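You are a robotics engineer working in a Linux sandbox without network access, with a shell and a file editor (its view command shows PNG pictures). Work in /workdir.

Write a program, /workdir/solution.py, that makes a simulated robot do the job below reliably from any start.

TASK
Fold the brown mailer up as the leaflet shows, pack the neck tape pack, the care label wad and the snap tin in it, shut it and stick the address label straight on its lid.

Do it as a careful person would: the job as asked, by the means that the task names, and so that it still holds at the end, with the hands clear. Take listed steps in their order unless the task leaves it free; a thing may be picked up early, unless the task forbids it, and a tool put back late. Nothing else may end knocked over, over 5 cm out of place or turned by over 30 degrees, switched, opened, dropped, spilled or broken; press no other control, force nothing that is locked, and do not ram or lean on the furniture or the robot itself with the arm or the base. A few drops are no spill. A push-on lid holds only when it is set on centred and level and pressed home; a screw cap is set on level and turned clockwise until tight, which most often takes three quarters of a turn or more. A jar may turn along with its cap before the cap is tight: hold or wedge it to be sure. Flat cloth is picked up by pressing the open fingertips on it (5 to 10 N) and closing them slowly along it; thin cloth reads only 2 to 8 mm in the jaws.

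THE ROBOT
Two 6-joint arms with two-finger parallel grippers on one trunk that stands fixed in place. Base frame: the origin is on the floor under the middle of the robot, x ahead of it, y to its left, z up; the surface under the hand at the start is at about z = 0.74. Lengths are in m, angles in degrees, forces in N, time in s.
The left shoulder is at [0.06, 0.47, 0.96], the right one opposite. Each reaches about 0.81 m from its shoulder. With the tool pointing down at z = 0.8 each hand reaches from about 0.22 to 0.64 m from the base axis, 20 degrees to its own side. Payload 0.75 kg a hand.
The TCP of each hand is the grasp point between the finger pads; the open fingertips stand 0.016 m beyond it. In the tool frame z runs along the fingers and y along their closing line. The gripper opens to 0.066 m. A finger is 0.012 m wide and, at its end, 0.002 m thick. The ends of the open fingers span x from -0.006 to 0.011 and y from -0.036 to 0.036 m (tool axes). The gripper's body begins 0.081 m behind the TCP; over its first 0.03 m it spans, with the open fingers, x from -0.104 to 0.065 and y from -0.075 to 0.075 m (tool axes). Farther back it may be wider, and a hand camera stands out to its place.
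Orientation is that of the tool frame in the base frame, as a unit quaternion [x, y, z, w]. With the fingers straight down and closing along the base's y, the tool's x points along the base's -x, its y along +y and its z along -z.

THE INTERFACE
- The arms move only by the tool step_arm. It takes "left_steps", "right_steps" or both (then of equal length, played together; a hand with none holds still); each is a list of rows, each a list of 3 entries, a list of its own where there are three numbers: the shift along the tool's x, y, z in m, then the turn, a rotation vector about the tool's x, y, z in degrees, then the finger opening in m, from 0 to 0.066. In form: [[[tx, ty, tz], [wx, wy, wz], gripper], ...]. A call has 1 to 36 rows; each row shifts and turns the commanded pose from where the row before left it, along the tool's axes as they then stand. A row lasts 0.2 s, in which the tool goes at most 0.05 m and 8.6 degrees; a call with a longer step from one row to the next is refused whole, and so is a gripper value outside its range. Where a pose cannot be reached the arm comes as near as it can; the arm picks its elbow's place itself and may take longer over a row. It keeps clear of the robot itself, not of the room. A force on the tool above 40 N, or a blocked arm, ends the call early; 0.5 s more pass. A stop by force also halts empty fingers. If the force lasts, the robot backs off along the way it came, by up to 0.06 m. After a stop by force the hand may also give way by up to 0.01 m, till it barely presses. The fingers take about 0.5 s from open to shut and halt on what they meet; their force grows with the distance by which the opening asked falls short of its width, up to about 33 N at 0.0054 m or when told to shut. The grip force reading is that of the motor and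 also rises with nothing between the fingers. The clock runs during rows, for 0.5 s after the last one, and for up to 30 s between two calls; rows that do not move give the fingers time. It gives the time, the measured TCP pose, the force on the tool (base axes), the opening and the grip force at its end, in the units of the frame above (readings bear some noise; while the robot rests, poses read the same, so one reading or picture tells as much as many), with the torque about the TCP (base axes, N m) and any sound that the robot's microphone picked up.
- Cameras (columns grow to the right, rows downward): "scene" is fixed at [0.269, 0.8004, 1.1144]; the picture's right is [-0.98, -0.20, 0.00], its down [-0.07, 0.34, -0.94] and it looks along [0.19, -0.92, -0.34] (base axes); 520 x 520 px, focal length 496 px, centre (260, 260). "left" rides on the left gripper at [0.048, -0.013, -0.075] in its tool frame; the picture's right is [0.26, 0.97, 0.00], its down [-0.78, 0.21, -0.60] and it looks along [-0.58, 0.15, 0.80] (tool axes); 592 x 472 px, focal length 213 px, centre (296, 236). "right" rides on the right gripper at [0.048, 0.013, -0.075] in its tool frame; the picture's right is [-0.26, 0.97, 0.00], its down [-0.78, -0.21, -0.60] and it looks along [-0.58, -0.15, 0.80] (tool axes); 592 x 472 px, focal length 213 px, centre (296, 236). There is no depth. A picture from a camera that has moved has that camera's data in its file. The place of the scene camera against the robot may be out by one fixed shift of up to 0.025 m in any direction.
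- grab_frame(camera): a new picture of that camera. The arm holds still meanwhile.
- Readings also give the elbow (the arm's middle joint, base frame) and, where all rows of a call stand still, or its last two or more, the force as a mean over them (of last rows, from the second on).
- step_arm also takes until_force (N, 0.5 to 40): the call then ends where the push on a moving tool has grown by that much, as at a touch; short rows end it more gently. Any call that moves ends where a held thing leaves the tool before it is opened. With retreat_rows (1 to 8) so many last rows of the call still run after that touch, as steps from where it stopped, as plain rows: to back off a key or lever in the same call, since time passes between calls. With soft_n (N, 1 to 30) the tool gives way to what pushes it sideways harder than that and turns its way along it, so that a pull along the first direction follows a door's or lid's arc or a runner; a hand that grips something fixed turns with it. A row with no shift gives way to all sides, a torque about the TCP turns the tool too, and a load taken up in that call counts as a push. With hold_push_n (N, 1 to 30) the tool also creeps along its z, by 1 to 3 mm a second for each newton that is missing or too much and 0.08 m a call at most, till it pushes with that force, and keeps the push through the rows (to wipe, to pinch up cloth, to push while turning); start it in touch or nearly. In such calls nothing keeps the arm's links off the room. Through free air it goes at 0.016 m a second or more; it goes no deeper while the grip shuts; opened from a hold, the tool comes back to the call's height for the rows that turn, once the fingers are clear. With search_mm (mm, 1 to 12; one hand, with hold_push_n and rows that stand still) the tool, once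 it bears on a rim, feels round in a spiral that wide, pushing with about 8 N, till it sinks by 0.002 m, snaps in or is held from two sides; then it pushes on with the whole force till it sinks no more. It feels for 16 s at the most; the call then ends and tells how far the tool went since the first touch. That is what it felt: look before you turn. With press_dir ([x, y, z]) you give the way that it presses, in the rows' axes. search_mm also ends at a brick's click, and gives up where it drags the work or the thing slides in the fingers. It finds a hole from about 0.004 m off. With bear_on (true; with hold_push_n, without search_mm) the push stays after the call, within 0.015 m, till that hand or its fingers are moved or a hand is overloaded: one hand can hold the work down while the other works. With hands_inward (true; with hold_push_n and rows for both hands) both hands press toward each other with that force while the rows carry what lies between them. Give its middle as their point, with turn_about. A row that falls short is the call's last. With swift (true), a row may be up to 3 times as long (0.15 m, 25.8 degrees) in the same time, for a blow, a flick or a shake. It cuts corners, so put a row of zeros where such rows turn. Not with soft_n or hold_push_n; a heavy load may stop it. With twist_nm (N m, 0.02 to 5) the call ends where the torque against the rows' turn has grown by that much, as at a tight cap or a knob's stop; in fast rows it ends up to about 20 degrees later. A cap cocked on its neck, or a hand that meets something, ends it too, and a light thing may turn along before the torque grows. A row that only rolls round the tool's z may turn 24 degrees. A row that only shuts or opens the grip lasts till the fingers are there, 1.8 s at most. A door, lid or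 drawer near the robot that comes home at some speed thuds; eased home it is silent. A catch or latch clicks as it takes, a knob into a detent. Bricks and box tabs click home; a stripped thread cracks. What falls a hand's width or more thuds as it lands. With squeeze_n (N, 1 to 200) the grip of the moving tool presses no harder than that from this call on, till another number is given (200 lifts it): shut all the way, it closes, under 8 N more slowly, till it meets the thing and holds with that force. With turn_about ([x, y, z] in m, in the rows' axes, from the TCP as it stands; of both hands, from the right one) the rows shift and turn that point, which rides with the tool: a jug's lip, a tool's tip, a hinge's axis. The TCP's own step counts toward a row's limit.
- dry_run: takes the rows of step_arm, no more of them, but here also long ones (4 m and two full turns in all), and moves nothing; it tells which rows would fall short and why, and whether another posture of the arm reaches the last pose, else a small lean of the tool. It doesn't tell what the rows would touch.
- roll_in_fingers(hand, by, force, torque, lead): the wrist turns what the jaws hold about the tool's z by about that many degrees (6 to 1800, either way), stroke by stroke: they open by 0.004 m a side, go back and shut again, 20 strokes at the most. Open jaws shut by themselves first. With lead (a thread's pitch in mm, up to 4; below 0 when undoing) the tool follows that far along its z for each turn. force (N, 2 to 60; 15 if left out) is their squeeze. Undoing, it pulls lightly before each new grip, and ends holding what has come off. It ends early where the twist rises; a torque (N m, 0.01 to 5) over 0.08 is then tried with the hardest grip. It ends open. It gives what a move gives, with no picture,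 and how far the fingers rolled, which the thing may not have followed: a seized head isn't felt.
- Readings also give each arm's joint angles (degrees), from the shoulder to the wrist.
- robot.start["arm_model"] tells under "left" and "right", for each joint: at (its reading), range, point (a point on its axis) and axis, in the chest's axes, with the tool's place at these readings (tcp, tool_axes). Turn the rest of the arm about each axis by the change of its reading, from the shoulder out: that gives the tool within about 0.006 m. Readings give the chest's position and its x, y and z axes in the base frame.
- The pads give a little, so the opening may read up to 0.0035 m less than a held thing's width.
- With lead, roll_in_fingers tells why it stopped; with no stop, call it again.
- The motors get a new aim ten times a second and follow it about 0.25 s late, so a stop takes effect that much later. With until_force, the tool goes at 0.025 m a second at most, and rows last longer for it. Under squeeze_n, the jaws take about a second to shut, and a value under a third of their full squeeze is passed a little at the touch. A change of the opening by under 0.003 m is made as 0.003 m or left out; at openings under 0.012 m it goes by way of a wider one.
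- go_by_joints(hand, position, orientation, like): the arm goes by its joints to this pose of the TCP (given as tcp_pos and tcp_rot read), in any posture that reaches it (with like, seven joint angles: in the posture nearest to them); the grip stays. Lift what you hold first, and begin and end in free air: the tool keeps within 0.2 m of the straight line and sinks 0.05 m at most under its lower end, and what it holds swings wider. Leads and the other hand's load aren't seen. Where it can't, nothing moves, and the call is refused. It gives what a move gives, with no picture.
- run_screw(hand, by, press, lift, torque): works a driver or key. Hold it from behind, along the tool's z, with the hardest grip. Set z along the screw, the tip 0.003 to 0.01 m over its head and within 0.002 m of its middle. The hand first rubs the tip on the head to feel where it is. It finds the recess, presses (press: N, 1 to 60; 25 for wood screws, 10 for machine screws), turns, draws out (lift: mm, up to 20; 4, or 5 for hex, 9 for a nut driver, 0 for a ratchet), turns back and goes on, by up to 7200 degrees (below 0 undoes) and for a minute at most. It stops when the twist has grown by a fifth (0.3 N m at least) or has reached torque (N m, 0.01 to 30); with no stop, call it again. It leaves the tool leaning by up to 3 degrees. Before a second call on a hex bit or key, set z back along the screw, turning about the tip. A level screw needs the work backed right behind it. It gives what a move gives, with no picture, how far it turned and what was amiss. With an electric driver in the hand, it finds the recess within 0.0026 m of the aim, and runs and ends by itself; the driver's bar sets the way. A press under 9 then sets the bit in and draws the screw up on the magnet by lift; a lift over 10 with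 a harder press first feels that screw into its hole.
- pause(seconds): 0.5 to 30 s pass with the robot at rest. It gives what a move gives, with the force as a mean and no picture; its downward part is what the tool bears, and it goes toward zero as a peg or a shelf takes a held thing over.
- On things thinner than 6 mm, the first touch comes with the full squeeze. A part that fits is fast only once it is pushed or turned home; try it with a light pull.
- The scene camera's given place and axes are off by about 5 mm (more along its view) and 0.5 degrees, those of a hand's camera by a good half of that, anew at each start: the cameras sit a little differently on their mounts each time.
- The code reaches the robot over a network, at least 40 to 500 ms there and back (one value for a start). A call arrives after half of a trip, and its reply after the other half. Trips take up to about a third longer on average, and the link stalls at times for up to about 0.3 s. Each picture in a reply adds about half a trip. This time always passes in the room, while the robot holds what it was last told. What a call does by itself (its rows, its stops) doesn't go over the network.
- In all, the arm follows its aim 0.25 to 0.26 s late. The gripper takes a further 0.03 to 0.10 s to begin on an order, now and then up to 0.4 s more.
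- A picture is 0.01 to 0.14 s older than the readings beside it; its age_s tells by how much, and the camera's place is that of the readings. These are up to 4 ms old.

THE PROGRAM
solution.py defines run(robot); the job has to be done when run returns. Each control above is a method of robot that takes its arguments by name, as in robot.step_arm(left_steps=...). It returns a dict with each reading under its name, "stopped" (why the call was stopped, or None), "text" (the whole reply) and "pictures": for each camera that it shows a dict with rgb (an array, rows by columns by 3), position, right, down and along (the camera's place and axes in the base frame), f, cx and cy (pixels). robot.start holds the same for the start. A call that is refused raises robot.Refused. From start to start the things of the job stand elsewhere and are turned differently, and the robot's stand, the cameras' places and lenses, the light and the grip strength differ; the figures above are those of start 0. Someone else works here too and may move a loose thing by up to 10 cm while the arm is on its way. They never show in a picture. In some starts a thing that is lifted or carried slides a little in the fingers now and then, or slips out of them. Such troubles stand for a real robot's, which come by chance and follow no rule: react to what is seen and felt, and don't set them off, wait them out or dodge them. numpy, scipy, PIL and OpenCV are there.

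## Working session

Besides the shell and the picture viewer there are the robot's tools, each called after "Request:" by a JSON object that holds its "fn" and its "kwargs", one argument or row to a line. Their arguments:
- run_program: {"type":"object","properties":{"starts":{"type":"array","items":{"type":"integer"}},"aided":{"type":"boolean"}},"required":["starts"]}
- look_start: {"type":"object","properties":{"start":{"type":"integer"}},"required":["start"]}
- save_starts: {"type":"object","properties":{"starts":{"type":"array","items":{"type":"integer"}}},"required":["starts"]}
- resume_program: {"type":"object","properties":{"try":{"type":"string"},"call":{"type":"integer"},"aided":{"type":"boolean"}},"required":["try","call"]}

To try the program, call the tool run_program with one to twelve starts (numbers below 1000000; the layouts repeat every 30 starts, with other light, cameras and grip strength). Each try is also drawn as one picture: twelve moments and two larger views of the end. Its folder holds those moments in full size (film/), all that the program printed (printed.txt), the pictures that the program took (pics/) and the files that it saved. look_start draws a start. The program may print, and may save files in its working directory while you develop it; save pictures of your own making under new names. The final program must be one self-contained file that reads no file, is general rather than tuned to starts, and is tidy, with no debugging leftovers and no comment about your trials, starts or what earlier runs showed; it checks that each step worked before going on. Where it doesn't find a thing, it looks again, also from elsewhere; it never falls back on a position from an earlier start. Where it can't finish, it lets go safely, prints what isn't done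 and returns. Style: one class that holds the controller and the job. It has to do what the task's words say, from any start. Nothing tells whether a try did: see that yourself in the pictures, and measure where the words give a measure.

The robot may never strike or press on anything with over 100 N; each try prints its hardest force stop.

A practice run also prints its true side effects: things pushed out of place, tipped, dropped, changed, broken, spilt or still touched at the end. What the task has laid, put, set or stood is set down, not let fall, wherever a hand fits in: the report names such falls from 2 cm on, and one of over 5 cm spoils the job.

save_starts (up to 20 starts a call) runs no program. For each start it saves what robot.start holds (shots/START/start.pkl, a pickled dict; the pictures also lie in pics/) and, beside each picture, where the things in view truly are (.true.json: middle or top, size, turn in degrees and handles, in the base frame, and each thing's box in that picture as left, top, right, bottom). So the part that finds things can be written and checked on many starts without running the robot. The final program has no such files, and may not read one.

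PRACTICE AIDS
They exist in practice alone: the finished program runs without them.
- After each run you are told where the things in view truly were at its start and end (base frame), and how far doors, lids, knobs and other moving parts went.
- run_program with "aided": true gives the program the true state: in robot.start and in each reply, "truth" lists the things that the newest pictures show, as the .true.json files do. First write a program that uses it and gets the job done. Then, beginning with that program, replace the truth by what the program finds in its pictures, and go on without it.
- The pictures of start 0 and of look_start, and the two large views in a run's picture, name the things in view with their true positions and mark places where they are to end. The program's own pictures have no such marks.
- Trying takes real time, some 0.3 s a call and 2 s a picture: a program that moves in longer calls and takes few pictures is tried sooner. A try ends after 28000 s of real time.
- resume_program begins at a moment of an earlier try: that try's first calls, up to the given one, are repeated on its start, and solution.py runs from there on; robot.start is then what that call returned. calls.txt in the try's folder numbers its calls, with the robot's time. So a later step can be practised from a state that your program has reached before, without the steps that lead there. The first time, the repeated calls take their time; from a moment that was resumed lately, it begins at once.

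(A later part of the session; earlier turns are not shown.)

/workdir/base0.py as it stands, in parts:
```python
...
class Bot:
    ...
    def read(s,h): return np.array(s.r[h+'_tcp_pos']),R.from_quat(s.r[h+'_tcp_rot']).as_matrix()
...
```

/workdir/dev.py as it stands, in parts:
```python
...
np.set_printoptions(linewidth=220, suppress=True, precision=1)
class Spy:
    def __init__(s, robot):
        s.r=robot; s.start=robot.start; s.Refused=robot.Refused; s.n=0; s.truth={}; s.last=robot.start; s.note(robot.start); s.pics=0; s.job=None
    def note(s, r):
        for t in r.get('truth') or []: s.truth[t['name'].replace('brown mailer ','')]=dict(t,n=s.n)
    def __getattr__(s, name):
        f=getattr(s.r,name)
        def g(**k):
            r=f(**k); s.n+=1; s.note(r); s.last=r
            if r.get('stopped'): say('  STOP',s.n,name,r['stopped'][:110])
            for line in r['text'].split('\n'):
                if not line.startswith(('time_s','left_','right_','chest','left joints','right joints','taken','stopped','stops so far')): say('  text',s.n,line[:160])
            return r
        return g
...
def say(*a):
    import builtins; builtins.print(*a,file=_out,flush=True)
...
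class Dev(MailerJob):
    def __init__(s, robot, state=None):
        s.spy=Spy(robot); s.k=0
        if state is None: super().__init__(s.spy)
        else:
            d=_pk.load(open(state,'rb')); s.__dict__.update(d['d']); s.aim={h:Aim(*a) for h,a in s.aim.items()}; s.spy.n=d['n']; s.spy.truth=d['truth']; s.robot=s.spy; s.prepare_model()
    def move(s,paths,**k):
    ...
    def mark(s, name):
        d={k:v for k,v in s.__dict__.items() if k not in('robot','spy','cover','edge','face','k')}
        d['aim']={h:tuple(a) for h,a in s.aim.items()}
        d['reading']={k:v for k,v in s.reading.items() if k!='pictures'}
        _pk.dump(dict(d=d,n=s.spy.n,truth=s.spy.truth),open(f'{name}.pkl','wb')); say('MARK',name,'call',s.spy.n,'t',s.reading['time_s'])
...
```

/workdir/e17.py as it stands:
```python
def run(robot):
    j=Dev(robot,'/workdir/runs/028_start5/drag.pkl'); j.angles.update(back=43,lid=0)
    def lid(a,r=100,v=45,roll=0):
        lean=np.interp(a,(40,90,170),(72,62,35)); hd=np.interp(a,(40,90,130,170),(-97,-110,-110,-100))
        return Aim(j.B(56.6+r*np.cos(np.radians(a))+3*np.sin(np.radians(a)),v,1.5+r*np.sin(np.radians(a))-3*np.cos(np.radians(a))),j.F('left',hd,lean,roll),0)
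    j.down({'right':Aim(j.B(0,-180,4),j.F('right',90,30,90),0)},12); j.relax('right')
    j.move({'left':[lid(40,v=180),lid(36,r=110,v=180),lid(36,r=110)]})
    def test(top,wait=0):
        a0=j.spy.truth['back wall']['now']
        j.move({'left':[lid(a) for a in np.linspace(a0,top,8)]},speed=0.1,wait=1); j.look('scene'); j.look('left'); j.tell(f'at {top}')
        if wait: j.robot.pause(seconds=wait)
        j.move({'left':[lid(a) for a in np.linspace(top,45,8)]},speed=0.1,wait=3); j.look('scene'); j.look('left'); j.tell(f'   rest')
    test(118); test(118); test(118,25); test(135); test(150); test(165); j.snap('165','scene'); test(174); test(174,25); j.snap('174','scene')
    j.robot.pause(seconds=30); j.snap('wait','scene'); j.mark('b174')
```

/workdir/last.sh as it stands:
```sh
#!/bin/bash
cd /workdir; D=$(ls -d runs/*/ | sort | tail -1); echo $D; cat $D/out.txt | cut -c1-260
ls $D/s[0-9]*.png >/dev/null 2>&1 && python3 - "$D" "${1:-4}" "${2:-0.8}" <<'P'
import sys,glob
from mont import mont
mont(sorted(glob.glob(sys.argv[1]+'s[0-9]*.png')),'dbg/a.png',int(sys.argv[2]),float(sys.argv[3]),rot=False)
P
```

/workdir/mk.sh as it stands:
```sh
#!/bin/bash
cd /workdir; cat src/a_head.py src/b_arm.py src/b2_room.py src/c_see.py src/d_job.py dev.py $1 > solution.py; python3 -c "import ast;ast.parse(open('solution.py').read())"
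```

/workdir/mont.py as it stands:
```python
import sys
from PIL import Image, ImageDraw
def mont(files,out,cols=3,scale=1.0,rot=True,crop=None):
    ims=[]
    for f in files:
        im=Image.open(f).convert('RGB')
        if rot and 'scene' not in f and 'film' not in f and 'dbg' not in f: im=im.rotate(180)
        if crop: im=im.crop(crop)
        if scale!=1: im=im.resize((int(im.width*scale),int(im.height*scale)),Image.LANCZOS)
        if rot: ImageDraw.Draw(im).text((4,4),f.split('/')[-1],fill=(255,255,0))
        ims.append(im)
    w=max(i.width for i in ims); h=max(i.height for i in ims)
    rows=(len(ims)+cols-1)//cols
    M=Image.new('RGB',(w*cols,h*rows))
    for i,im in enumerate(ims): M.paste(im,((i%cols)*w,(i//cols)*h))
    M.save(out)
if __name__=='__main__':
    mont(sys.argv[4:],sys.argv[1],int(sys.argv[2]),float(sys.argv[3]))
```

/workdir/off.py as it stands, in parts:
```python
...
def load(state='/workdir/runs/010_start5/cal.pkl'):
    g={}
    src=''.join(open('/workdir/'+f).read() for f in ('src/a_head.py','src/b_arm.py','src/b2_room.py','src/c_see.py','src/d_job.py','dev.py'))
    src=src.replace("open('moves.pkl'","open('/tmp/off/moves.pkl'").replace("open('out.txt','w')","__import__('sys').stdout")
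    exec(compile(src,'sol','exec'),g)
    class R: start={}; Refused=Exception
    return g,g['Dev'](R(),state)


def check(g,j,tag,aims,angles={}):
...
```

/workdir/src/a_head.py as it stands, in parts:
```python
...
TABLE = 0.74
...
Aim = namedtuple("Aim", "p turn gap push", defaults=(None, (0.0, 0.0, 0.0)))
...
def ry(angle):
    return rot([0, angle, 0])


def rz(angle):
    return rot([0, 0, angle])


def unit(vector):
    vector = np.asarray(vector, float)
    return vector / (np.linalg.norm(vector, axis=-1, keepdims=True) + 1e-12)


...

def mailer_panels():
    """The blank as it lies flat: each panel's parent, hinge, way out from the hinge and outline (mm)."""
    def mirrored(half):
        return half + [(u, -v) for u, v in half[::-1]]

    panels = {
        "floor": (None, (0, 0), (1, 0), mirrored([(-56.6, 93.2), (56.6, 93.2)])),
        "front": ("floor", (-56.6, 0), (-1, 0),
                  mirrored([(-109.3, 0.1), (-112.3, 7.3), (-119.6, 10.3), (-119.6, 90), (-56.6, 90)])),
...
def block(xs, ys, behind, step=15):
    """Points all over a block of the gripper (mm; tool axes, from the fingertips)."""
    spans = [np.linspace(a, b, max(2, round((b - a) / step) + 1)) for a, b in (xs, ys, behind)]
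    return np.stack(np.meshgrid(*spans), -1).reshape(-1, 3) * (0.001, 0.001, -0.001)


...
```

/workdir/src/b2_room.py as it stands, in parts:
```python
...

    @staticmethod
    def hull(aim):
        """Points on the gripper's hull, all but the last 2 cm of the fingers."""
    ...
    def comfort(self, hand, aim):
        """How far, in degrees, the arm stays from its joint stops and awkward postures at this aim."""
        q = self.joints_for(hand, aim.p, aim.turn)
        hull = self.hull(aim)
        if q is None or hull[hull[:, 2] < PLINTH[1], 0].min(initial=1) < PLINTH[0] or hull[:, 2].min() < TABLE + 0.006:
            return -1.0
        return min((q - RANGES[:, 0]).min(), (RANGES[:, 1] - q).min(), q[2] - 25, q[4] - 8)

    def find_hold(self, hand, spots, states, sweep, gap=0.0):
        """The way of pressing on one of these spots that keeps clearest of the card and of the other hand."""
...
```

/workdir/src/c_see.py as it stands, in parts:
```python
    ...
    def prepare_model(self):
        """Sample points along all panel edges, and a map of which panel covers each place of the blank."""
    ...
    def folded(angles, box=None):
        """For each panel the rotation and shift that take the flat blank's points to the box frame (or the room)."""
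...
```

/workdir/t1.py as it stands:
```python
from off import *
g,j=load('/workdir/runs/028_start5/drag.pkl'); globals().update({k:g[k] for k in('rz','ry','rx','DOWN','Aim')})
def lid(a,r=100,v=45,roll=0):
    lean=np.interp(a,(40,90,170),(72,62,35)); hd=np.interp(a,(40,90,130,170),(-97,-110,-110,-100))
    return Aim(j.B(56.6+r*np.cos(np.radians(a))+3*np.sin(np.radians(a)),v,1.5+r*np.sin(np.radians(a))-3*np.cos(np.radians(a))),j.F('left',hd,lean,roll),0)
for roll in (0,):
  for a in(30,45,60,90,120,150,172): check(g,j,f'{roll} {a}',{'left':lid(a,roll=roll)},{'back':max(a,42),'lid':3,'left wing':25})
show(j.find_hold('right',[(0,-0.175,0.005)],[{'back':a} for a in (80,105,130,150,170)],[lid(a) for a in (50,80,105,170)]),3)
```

```bash
cd /workdir && ./last.sh 4 0.5 | cut -c1-110
```

```text
runs/033_start5/
  STOP 106 step_arm stopped in row 3 (right hand): the force on the tool passed its limit at 40 N (the reading
  STOP 107 step_arm stopped in row 7 (right hand): the force on the tool passed its limit at 43 N (the reading
[112] at 118 box [0.308, -0.005, 0.759] 10 t7 B=60 rbe=-1 ro=2 rt=3 ri=2 lw=30 | l[13.4 43.  86. ] F[ 9 -4 -4]
[115]    rest box [0.308, -0.004, 0.742] 10 t0 B=60? rbe=-1 lw=25 | l[133.1  44.8  70.7] F[-2  1  2] r[  12.6 
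[118] at 118 box [0.267, -0.02, 0.741] 21 t0 B=53 L=1 rbe=-1 lw=25 | l[12.6 44.3 89.6] F[ 8 -4 -4] r[  13.3 -1
[121]    rest box [0.267, -0.02, 0.741] 21 t0 B=53? L=1 rfe=1 rbe=-1 lw=25 | l[131.8  43.3  70.7] F[-9  4  5] 
[124] at 118 box [0.256, -0.026, 0.742] 24 t0 B=50 L=1 rfe=1? rbe=-1 lw=25 | l[14.1 44.2 90.9] F[ 8 -5 -5] r[ 
[128]    rest box [0.256, -0.025, 0.742] 24 t0 B=50? L=1 rfe=1 rbe=-1 lw=25 | l[132.5  41.7  69.5] F[-10   3  
[131] at 135 box [0.24, -0.035, 0.741] 28 t0 B=49 L=1 rfe=1? rbe=-1 lw=25 | l[-13.1  44.5  74.3] F[ 8 -4 -4] r
[134]    rest box [0.241, -0.034, 0.741] 27 t0 B=46 L=1 rfe=1 rbe=-1 lw=25? | l[130.2  44.1  72.6] F[-10   4  
[137] at 150 box [0.24, -0.035, 0.742] 28 t0 B=52 L=1 rfe=1? rbe=-1 lw=25 | l[-28.5  43.7  54.4] F[ 7 -4 -5] r
[140]    rest box [0.241, -0.035, 0.741] 27 t0 B=46 L=1 rfe=1 rbe=-1 lw=25? | l[132.5  44.2  71.9] F[-6  2  4]
[143] at 165 box [0.24, -0.035, 0.742] 28 t0 B=47 L=8 rfe=1? rbe=-1 lw=30 | l[-36.1  45.8  33.7] F[7 4 8] r[  
[146]    rest box [0.241, -0.034, 0.742] 27 t0 B=46 L=1 rfe=1 rbe=-1 lw=30? | l[129.5  44.3  71. ] F[-9  4  4]
[147] 165 box [0.241, -0.034, 0.742] 27 t0 B=46 L=1 rfe=1 rbe=-1 lw=30? | l[129.5  44.3  71. ] F[-9  4  4] r[ 
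[150] at 174 box [0.24, -0.035, 0.742] 27 t0 B=52 L=2 rfe=1? rbe=-1 lw=30 | l[-45.3  44.6  14. ] F[1 0 1] r[  
[153]    rest box [0.241, -0.035, 0.742] 27 t0 B=46 L=1 rfe=1 rbe=-1 lw=30? | l[131.7  46.2  72.5] F[-10   3  
[156] at 174 box [0.24, -0.035, 0.742] 27 t0 B=31 L=30 rfe=1? rbe=-1 lw=31 | l[-37.   52.4  20.7] F[ 5  7 10] 
[160]    rest box [0.24, -0.035, 0.742] 27 t0 B=46 L=11 rfe=1 rbe=-1 lw=29? | l[128.8  45.9  64.2] F[-10   4  
[161] 174 box [0.24, -0.035, 0.742] 27 t0 B=46 L=11 rfe=1 rbe=-1 lw=29? | l[128.8  45.9  64.2] F[-10   4   5] 
[163] wait box [0.24, -0.035, 0.742] 27 t0 B=46 L=11 rfe=1 rbe=-1 lw=29? | l[128.8  45.9  64.2] F[-10   4   5]
MARK b174 call 163 t 283.6
```

```bash
cd /workdir && python3 - <<'E'
s=open('src/b2_room.py').read()
s=s.replace('''            return -1.0
''','''            return -1.0
        if self.obstacles.query(hull, distance_upper_bound=0.02)[0].min() < 0.015:
            return -2.0
''')
open('src/b2_room.py','w').write(s)
s=open('dev.py').read()
s=s.replace("s.robot=s.spy; s.prepare_model()","s.robot=s.spy; s.prepare_model(); s.truth_obstacles()")
s=s.replace("'cover','edge','face'","'cover','edge','face','obstacles'")
s=s.replace("            if r.get('stopped'): say('  STOP',s.n,name,r['stopped'][:110])\n","            if r.get('stopped'):\n                say('  STOP',s.n,name,r['stopped'][:110])\n                if s.strict: raise SystemExit\n")
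s=s.replace("class Spy:\n","class Spy:\n    strict=True\n")
s+='''    def truth_obstacles(s):
        pts=[]
        for c,yaw,size in (((0.416,-0.287),-94,(120,118,75)),((0.355,-0.283),-94,(89,44,76)),((0.481,0.392),134,(110,190,26))):
            p=block((-size[0]/2,size[0]/2),(-size[1]/2,size[1]/2),(-size[2],0),8); pts.append(p@rz(yaw).T+(*c,TABLE))
        for z in np.arange(0,0.27,0.01): pts.append(np.c_[np.full(40,0.67+z*0.55),np.linspace(-0.2,0.2,40),np.full(40,TABLE+z)])
        s.obstacles=cKDTree(np.vstack(pts))
'''
open('dev.py','w').write(s)
E
sed -i 's/\[(0,-0.175,0.005)\]/[(-0.02,-0.175,0.005),(-0.03,-0.15,0.005)]/' t1.py; python3 t1.py | tail -4
```

```text
12
    16 3 [ -20. -175.    5.] (30, 30, -30)
    10 19 [ -20. -175.    5.] (70, 15, 120)
    11 24 [ -20. -175.    5.] (10, 42, -120)
```

```bash
cd /workdir && sed -i "s/Aim(j.B(0,-180,4),j.F('right',90,30,90),0)/Aim(j.B(-20,-175,4),j.F('right',70,15,120),0)/" e17.py && ./mk.sh e17.py
```

```text
(no output)
```

Request:
{"fn": "resume_program", "kwargs": {
  "try": "028_start5",
  "call": 104,
  "aided": true
}}

```text
start 5: the program ran to its end; ended at 255 s after 50 calls; force stops 1, the hardest at 58 N; side effects: tp box lid is still touched; tp box right inner is still touched; picture: runs/034_start5/film.png
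truly, at the start (base frame, m): brown mailer middle [0.35, 0.013, 0.741], turned -90.0 degrees; neck tape pack middle [0.432, 0.344, 0.756], turned 131.0 degrees; brown mailer inside top [0.354, 0.013, 0.743], turned -90.0 degrees; care label wad middle [0.531, 0.441, 0.757], turned 138.0 degrees; snap tin middle [0.48, 0.397, 0.757], turned 134.0 degrees; address label middle [0.355, -0.283, 0.816], turned -94.0 degrees; brown mailer front wall middle [0.263, 0.013, 0.741], turned to 0.0 degrees (shut 90.0, open 0.0); brown mailer right front ear middle [0.263, -0.102, 0.741], turned to -0.0 degrees (shut 90.0, open 0.0); trim board middle [0.481, 0.392, 0.744], turned 134.0 degrees; brown mailer right outer wall middle [0.35, -0.112, 0.741], turned to -0.0 degrees (shut 90.0, open 0.0); brown mailer left front ear middle [0.264, 0.128, 0.741], turned to -0.0 degrees (shut 90.0, open 0.0); brown mailer right wall top middle [0.35, -0.147, 0.741], turned to 0.0 degrees (shut 90.0, open 0.0); brown mailer back wall middle [0.439, 0.013, 0.741], turned to -0.0 degrees (shut 90.0, open 0.0); brown mailer left outer wall middle [0.351, 0.138, 0.741], turned to -0.0 degrees (shut 90.0, open 0.0); brown mailer right back ear middle [0.437, -0.102, 0.741], turned to 0.0 degrees (shut 90.0, open 0.0); brown mailer right inner wall middle [0.35, -0.181, 0.741], turned to 0.0 degrees (shut 90.0, open 0.0)
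truly, at the end (base frame, m): brown mailer middle [0.367, 0.035, 0.741], turned -85.0 degrees; neck tape pack middle [0.432, 0.344, 0.756], turned 131.0 degrees; brown mailer inside top [0.371, 0.035, 0.743], turned -85.0 degrees; snap tin middle [0.48, 0.397, 0.757], turned 134.0 degrees; address label middle [0.355, -0.283, 0.816], turned -94.0 degrees; brown mailer right inner wall middle [0.383, -0.159, 0.741], turned to 0.1 degrees (shut 90.0, open 0.0); brown mailer right wall top middle [0.38, -0.125, 0.741], turned to -0.1 degrees (shut 90.0, open 0.0); brown mailer right outer wall middle [0.378, -0.09, 0.742], turned to 0.0 degrees (shut 90.0, open 0.0); brown mailer left lid wing middle [0.313, 0.135, 0.763], turned to 18.2 degrees (shut 90.0, open 0.0); brown mailer lid middle [0.321, 0.031, 0.77], turned to 51.6 degrees (shut 90.0, open 0.0); brown mailer left back ear middle [0.393, 0.152, 0.764], turned to -10.1 degrees (shut 90.0, open 0.0); brown mailer right lid wing middle [0.33, -0.074, 0.77], turned to 0.0 degrees (shut 90.0, open 0.0); brown mailer back wall middle [0.399, 0.037, 0.762], turned to 140.7 degrees (shut 90.0, open 0.0); brown mailer right back ear middle [0.412, -0.076, 0.764], turned to -10.1 degrees (shut 90.0, open 0.0); brown mailer right front ear middle [0.29, -0.087, 0.742], turned to 1.3 degrees (shut 90.0, open 0.0); brown mailer left front ear middle [0.271, 0.142, 0.742], turned to 0.0 degrees (shut 90.0, open 0.0)
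truly, parts that move: brown mailer front wall turns from 90 (shut) to 0 (open) degrees: 0 at the start, 0 to 0 on the way, 0 at the end; brown mailer right front ear turns from 90 (shut) to 0 (open) degrees: -0 at the start, -0 to 1.4 on the way, 1.3 at the end; brown mailer right outer wall turns from 90 (shut) to 0 (open) degrees: -0 at the start, -0 to 1.3 on the way, 0 at the end; brown mailer left front ear turns from 90 (shut) to 0 (open) degrees: -0 at the start, -0 to -0 on the way, 0 at the end; brown mailer right wall top turns from 90 (shut) to 0 (open) degrees: 0 at the start, -0.2 to 0.3 on the way, -0.1 at the end; brown mailer back wall turns from 90 (shut) to 0 (open) degrees: -0 at the start, -0 to 142.7 on the way, 140.7 at the end; brown mailer left outer wall turns from 90 (shut) to 0 (open) degrees: -0 at the start, -0 to 0.2 on the way, 0.2 at the end; brown mailer right back ear turns from 90 (shut) to 0 (open) degrees: 0 at the start, -11.6 to 0 on the way, -10.1 at the end
```

```bash
cd /workdir && ./last.sh 4 0.5 | cut -c1-110
```

```text
runs/034_start5/
[112] at 118 box [0.365, 0.037, 0.742] 5 t0 B=105 L=3 rfe=1 lw=25 | l[14.3 46.2 91.7] F[10 -4 -3] r[ -19.4 -17
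[115]    rest box [0.364, 0.037, 0.742] 6 t0 B=51 L=1 rfe=1 lw=34 | l[135.5  49.7  74.5] F[-6  3  4] r[ -19.7 
[118] at 118 box [0.363, 0.037, 0.742] 6 t0 B=105 L=3 rfe=1 lw=25 | l[13.4 47.  90.4] F[ 6 -2 -4] r[ -19.8 -17
[121]    rest box [0.363, 0.037, 0.742] 6 t0 B=53 L=2 rfe=1 lw=38 | l[133.   46.6  71.1] F[-9  5  4] r[ -19.8 
[124] at 118 box [0.362, 0.037, 0.742] 6 t0 B=103 L=3 rfe=1 lw=25 | l[14.9 44.6 91.4] F[10 -4 -5] r[ -19.8 -17
[128]    rest box [0.36, 0.036, 0.741] 7 t0 B=19 L=51 rfe=1 lw=34 | l[138.5  48.7  75. ] F[-8  9 10] r[ -20.4 
[131] at 135 box [0.361, 0.036, 0.741] 6 t0 B=109 L=50 rfe=1 lw=25 | l[-10.5  43.1  79.1] F[ 7 -3  0] r[ -20.3
[134]    rest box [0.361, 0.036, 0.741] 6 t0 B=17 L=59 rfe=1 lw=33 | l[128.8  45.9  72.2] F[-8  7  8] r[ -20.2
[137] at 150 box [0.361, 0.036, 0.742] 6 t0 B=131 L=48 rfe=1 lw=25 | l[-31.4  42.2  58.3] F[ 6 -6 -2] r[ -20.2
[140]    rest box [0.361, 0.036, 0.742] 6 t0 B=68 L=34 rfe=1 lw=25 | l[126.5  42.   67.5] F[-9  3  4] r[ -20.2
[143] at 165 box [0.361, 0.036, 0.741] 6 t0 B=140 L=57 lbe=-7 rfe=1 rbe=-7 lw=13 | l[-43.5  35.   41.5] F[-1 -
[146]    rest box [0.362, 0.036, 0.742] 6 t0 B=79 L=34 rfe=1 lw=18 | l[125.7  43.6  63.4] F[-10   4   4] r[ -2
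[147] 165 box [0.362, 0.036, 0.742] 6 t0 B=79 L=34 rfe=1 lw=18 | l[125.7  43.6  63.4] F[-10   4   4] r[ -20.2 
[150] at 174 box [0.362, 0.036, 0.741] 6 t0 B=143 L=55 lbe=-12 rfe=1 rbe=-12 lw=11 | l[-43.5  33.1  39.1] F[-9
[153]    rest box [0.363, 0.036, 0.742] 6 t0 B=85 L=35 lbe=-2 rfe=1 rbe=-2 lw=18 | l[129.3  47.4  58.3] F[-9  
  STOP 154 step_arm stopped in row 19 (left hand): the force on the tool passed its limit at 58 N (the reading
```

```bash
cd /workdir && python3 - <<'E'
s=open('src/a_head.py').read()
s=s.replace('''def mailer_panels():''','''def aim_at(point, along, camera, gap=0.0, push=(0, 0, 0), finger=0):
    """An aim from a point (mm), the way the fingers point and the side the camera is on; for one finger or both."""
    z = unit(along)
    x = unit(camera - z * np.dot(camera, z))
    y = np.cross(z, x)
    return Aim(np.array(point) / 1000 - finger * y * gap / 2, np.column_stack([x, y, z]), gap, np.array(push, float))


def moved(aim, turn, shift):
    return Aim(turn @ aim.p + shift, turn @ aim.turn, aim.gap, turn @ aim.push)


def pushing(aim, *force):
    return aim._replace(push=np.array(force, float))


def shifted(aim, shift):
    return aim._replace(p=aim.p + shift)


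def drawn_back(aim, distance):
    return aim._replace(p=aim.p - aim.turn[:, 2] * distance, push=np.zeros(3))


def sin(angle):
    return np.sin(np.radians(angle))


def cos(angle):
    return np.cos(np.radians(angle))


def mailer_panels():''')
open('src/a_head.py','w').write(s)
s=open('src/b2_room.py').read()
s=s.replace('''    @staticmethod
    def hull(aim):''','''    def placed(self, aim, side, box=None):
        """An aim in the room, from one in the box frame that is written for work on the left side."""
        box, mirror = self.box if box is None else box, np.diag([1, side, 1])
        return moved(Aim(mirror @ aim.p, mirror @ aim.turn @ mirror, aim.gap, mirror @ aim.push), rz(box[2]), (*box[:2], TABLE))

    def riding(self, aim, panel, angles):
        """Where an aim on the flat blank goes with its panel."""
        return moved(aim, *self.folded(angles)[panel])

    @staticmethod
    def hull(aim):''')
open('src/b2_room.py','w').write(s)
E
cat > t1.py <<'E'
from off import *
g,j=load('/workdir/runs/028_start5/drag.pkl'); globals().update({k:v for k,v in g.items() if k[0]!='_' and k not in('print','say')})
for box in ((0.35,0.013,0),):
  j.box=np.array(box)
  for k,lift,cam in((0,0,-1),(25,0,-1),(25,0,1),(40,0,-1)):
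    for a in(41,70,100,130,157):
        A=aim_at((195,70,1.5),(-sin(k),-cos(k),0),(cam,0,0),0.003)
        check(g,j,f'{k} {cam} {a}',{'left':j.placed(j.riding(A,'lid',{'back':a}),1)},{'back':a,'front':88})
  for k,cam in((0,1),(0,-1),(30,1),(30,-1)):
    for fl,ph in((42,42),(21,66),(0,90),(0,118)):
        A=j.riding(aim_at((-100,40,1.5),(cos(k),-sin(k),0),(0,cam,0),0.003),'front',{'front':ph-fl})
        h=np.array([.0566,0,0]); A=moved(A,ry(fl),h-ry(fl)@h)
        check(g,j,f'front {k} {cam} {fl}',{'left':j.placed(A,1)},{'back':42,'front':ph})
E
python3 t1.py | cut -c1-110
```

```text
0 -1 41: l q=[ 21  59  80 107  77 -95] ease=9 low=16 left wing:4 lid:16 | 
0 -1 70: l q=[  23   47   99  111   78 -130] ease=21 low=62 left wing:4 lid:16 | 
0 -1 100: l q=[  28   40  115  116   79 -170] ease=3 low=69 left wing:4 lid:16 | 
0 -1 130: l q=[ 33  42 126 124  84 148] ease=25 low=36 left wing:4 lid:16 | 
0 -1 157: l q=[ 38  52 127 129  90 111] ease=-1 low=-25 left front ear:3 left wing:4 left inner:7 | 
25 -1 41: l q=[ 20  63  57  77  82 -70] ease=5 low=45 left wing:4 lid:9 tuck:19 | 
25 -1 70: l q=[  24   40   91   81   64 -106] ease=28 low=101 left wing:4 lid:9 tuck:19 | 
25 -1 100: l q=[  32   25  118  105   49 -153] ease=20 low=110 left wing:4 lid:9 tuck:19 | 
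25 -1 130: l q=[ 44  26 136 147  57 145] ease=26 low=70 left wing:4 lid:9 tuck:19 | 
25 -1 157: l q=[ 55  45 139 169  85 108] ease=-1 low=-8 left wing:4 left front ear:7 lid:9 | 
25 1 41: l q=[ 20  63  57  77  82 110] ease=5 low=39 left wing:4 lid:6 tuck:13 | 
25 1 70: l q=[24 40 91 81 64 74] ease=28 low=74 left wing:4 lid:6 tuck:13 | 
25 1 100: l q=[ 32  25 118 105  49  27] ease=41 low=82 left wing:4 lid:6 tuck:13 | 
25 1 130: l q=[ 44  26 136 147  57 -35] ease=26 low=51 left wing:4 lid:6 tuck:13 | 
25 1 157: l q=[ 55  45 139 169  85 -72] ease=-1 low=-8 left wing:4 lid:6 left inner:11 | 
40 -1 41: l q=None ease=-1 low=62 left wing:3 lid:4 tuck:11 | 
40 -1 70: l q=[ 26  39  82  61  65 -87] ease=29 low=126 left wing:3 lid:4 tuck:11 | 
40 -1 100: l q=[  36   19  115   83   34 -128] ease=26 low=137 left wing:3 lid:4 tuck:11 | 
40 -1 130: l q=[ 53  18 137 167  37 136] ease=6 low=89 left wing:3 lid:4 tuck:11 | 
40 -1 157: l q=[  67   40  140 -164   76  106] ease=-1 low=2 left wing:3 lid:4 tuck:11 | 
front 0 1 42: l q=[ 80  30 103 -60  58  27] ease=-1 low=112  | 
front 0 1 21: l q=[ 72  29  98 -29  51  -2] ease=39 low=100  | 
front 0 1 0: l q=[ 61  37  87   1  57 -32] ease=31 low=73 front:9 | 
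front 0 1 0: l q=[ 49  53  62  22  86 -48] ease=15 low=57 front:9 | 
front 0 -1 42: l q=[  80   30  103  -60   58 -153] ease=-1 low=112  | 
front 0 -1 21: l q=None ease=-1 low=100  | 
front 0 -1 0: l q=[ 61  37  87   1  57 148] ease=25 low=73 front:9 | 
front 0 -1 0: l q=[ 49  53  62  22  86 132] ease=15 low=57 front:9 | 
front 30 1 42: l q=[  73   20  127 -116   33   75] ease=-1 low=96  | 
front 30 1 21: l q=[ 64  19 122 -72   7  36] ease=-1 low=89  | 
front 30 1 0: l q=[ 53  27 112  49  24 -82] ease=16 low=60 front:4 left front ear:13 | 
front 30 1 0: l q=[ 42  41  92  51  58 -75] ease=27 low=46 front:4 left front ear:13 | 
front 30 -1 42: l q=[  73   20  127 -116   33 -105] ease=-1 low=96  | 
front 30 -1 21: l q=[  64   19  122  -72    7 -144] ease=-1 low=92  | 
front 30 -1 0: l q=[ 53  27 112  49  24  98] ease=16 low=63 front:4 left front ear:19 | 
front 30 -1 0: l q=[ 42  41  92  51  58 105] ease=27 low=48 front:4 left front ear:19 | 
```

```bash
cd /workdir && ls && wc -l src/*.py dev.py && cat src/a_head.py
```

```text
ba.py
base0.py
dbg
dev.py
e1.py
e10.py
e11.py
e12.py
e13.py
e14.py
e15.py
e16.py
e17.py
e2.py
e3.py
e4.py
e5.py
e6.py
e7.py
e8.py
e9.py
flat.py
geo.py
gripview.py
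gv2.py
kfit.py
kfit2.py
kin.py
kin_inc.py
last.sh
lay.py
leaf.py
mk.sh
mont.py
moves.pkl
off.py
pics
rect.py
runs
shots
solution.py
src
start0
stiff.py
t1.py
truth.py
  154 src/a_head.py
   49 src/b2_room.py
  220 src/b_arm.py
  264 src/c_see.py
   42 src/d_job.py
  104 dev.py
  833 total
"""Folds a roll-end mailer, packs it, shuts it and labels it.

Lengths are in metres and angles in degrees. The box frame has its origin under
the middle of the mailer's floor, u toward the lid, v to the left and w up.
"""
from collections import namedtuple

import cv2
import numpy as np
from scipy.ndimage import map_coordinates
from scipy.spatial import cKDTree
from scipy.spatial.transform import Rotation

HANDS = ("left", "right")
SIDE = {"left": 1, "right": -1}
OTHER = {"left": "right", "right": "left"}
UP = np.array([0.0, 0.0, 1.0])
DOWN = np.diag([-1.0, 1.0, -1.0])
TABLE = 0.74
PLINTH = (0.184, 0.86)  # the robot's plinth: below this height the hands keep ahead of this x
OPEN = 0.066
ROW_TIME = 0.2

# The arm: links, joint ranges, stiffness (N m a degree) and where the fingertips end.
UPPER_ARM = np.array([0.06, 0.0, 0.3])
FOREARM = 0.3
HAND = 0.1997
TIP = 0.016
RANGES = np.array([[-173, 173], [-102, 68], [14, 176], [-173, 173], [-103, 124], [-173, 173]])
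STIFFNESS = np.radians([130.0, 190.0, 230.0, 30.0, 60.0, 20.0])

# Spread of an arm's unknowns: joint zeros, joint give, joint play, camera shift and turn, foot shift and tilt.
ARM_SPREAD = np.array([1.0, 0.6, 0.6, 2.0, 2.0, 2.5] + [0.03, 0.08, 0.3, 0.3] + [0.1, 0.1]
                      + [0.0025] * 3 + [0.25] * 3 + [0.001] * 3 + [0.15] * 2)

CARD = 0.003
Aim = namedtuple("Aim", "p turn gap push", defaults=(None, (0.0, 0.0, 0.0)))
Panel = namedtuple("Panel", "parent hinge out outline")


def rot(vector):
    """Rotation matrix of a rotation vector in degrees."""
    return cv2.Rodrigues(np.radians(np.asarray(vector, float)))[0]


def rotvec(matrix):
    return Rotation.from_matrix(matrix).as_rotvec(degrees=True)


def rx(angle):
    return rot([angle, 0, 0])


def ry(angle):
    return rot([0, angle, 0])


def rz(angle):
    return rot([0, 0, angle])


def unit(vector):
    vector = np.asarray(vector, float)
    return vector / (np.linalg.norm(vector, axis=-1, keepdims=True) + 1e-12)


def wrap(angle, period=360.0):
    return (angle + period / 2) % period - period / 2


def aim_at(point, along, camera, gap=0.0, push=(0, 0, 0), finger=0):
    """An aim from a point (mm), the way the fingers point and the side the camera is on; for one finger or both."""
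    z = unit(along)
    x = unit(camera - z * np.dot(camera, z))
    y = np.cross(z, x)
    return Aim(np.array(point) / 1000 - finger * y * gap / 2, np.column_stack([x, y, z]), gap, np.array(push, float))


def moved(aim, turn, shift):
    return Aim(turn @ aim.p + shift, turn @ aim.turn, aim.gap, turn @ aim.push)


def pushing(aim, *force):
    return aim._replace(push=np.array(force, float))


def shifted(aim, shift):
    return aim._replace(p=aim.p + shift)


def drawn_back(aim, distance):
    return aim._replace(p=aim.p - aim.turn[:, 2] * distance, push=np.zeros(3))


def sin(angle):
    return np.sin(np.radians(angle))


def cos(angle):
    return np.cos(np.radians(angle))


def mailer_panels():
    """The blank as it lies flat: each panel's parent, hinge, way out from the hinge and outline (mm)."""
    def mirrored(half):
        return half + [(u, -v) for u, v in half[::-1]]

    panels = {
        "floor": (None, (0, 0), (1, 0), mirrored([(-56.6, 93.2), (56.6, 93.2)])),
        "front": ("floor", (-56.6, 0), (-1, 0),
                  mirrored([(-109.3, 0.1), (-112.3, 7.3), (-119.6, 10.3), (-119.6, 90), (-56.6, 90)])),
        "back": ("floor", (56.6, 0), (1, 0), mirrored([(56.6, 90), (119.6, 90)])),
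        "lid": ("back", (119.6, 0), (1, 0), mirrored([(119.6, 82.3), (229, 82.3)])),
        "tuck": ("lid", (229, 0), (1, 0), mirrored([(229, 77.6), (268.7, 77.6), (281.4, 72.3), (286.7, 59.6)])),
    }
    ear = [(59.7, 90), (59.7, 139.7), (62.7, 142.7), (101.8, 142.7), (116.8, 115.9), (116.8, 90)]
    inner = [(53.9, 163.2), (51, 224.7), (39, 224.7), (38, 227.5), (20, 227.5), (19, 224.7)]
    wing = [(122, 81.6), (126.5, 98.3), (136, 111.6), (149, 122.8), (166, 136.3), (204.2, 136.3), (223.1, 83),
            (223.1, 81.6)]
    sided = {
        "front ear": ("front", 90, [(-u, v) for u, v in ear]),
        "back ear": ("back", 90, ear),
        "outer": ("floor", 93.2, [(-58.1, 93.2), (-58.1, 156.3), (58.1, 156.3), (58.1, 93.2)]),
        "top": ("outer", 156.3, [(-53.9, 156.3), (-53.9, 163.2), (53.9, 163.2), (53.9, 156.3)]),
        "inner": ("top", 163.2, inner + [(-u, v) for u, v in inner[::-1]]),
        "wing": ("lid", 81.6, wing),
    }
    for hand, side in SIDE.items():
        for name, (parent, hinge, outline) in sided.items():
            parent = f"{hand} {parent}" if parent in sided else parent
            panels[f"{hand} {name}"] = (parent, (0, side * hinge), (0, side), [(u, side * v) for u, v in outline])
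    return {name: Panel(parent, np.array([*hinge, 500 * CARD]) / 1000, np.array([*out, 0.0]), np.array(outline) / 1000)
            for name, (parent, hinge, out, outline) in panels.items()}


def block(xs, ys, behind, step=15):
    """Points all over a block of the gripper (mm; tool axes, from the fingertips)."""
    spans = [np.linspace(a, b, max(2, round((b - a) / step) + 1)) for a, b in (xs, ys, behind)]
    return np.stack(np.meshgrid(*spans), -1).reshape(-1, 3) * (0.001, 0.001, -0.001)


FINGER = np.vstack([block((3 - width, 3 + width), (behind / 16, thickness), (behind, behind))[::2]
                    for behind, width, thickness in ((28, 15, 15), (40, 21, 21), (55, 28, 25), (70, 24, 25), (85, 24, 25))])
GRIPPER_BODY = np.vstack([block((-30, 30), (-75, 75), (97, 112)), block((-35, 30), (-30, 30), (125, 230), 30),
                          block((-110, -50), (-25, 25), (112, 150), 20), block((45, 65), (-25, 25), (83, 105), 20)])
PANELS = mailer_panels()
SLOTS = [np.array([(17.5, 84.6), (41.5, 84.6), (41.5, 89.3), (17.5, 89.3)]) * (su, sv) / 1000
         for su in (1, -1) for sv in (1, -1)]


class Setback(Exception):
    """A step did not work and could not be mended."""
```

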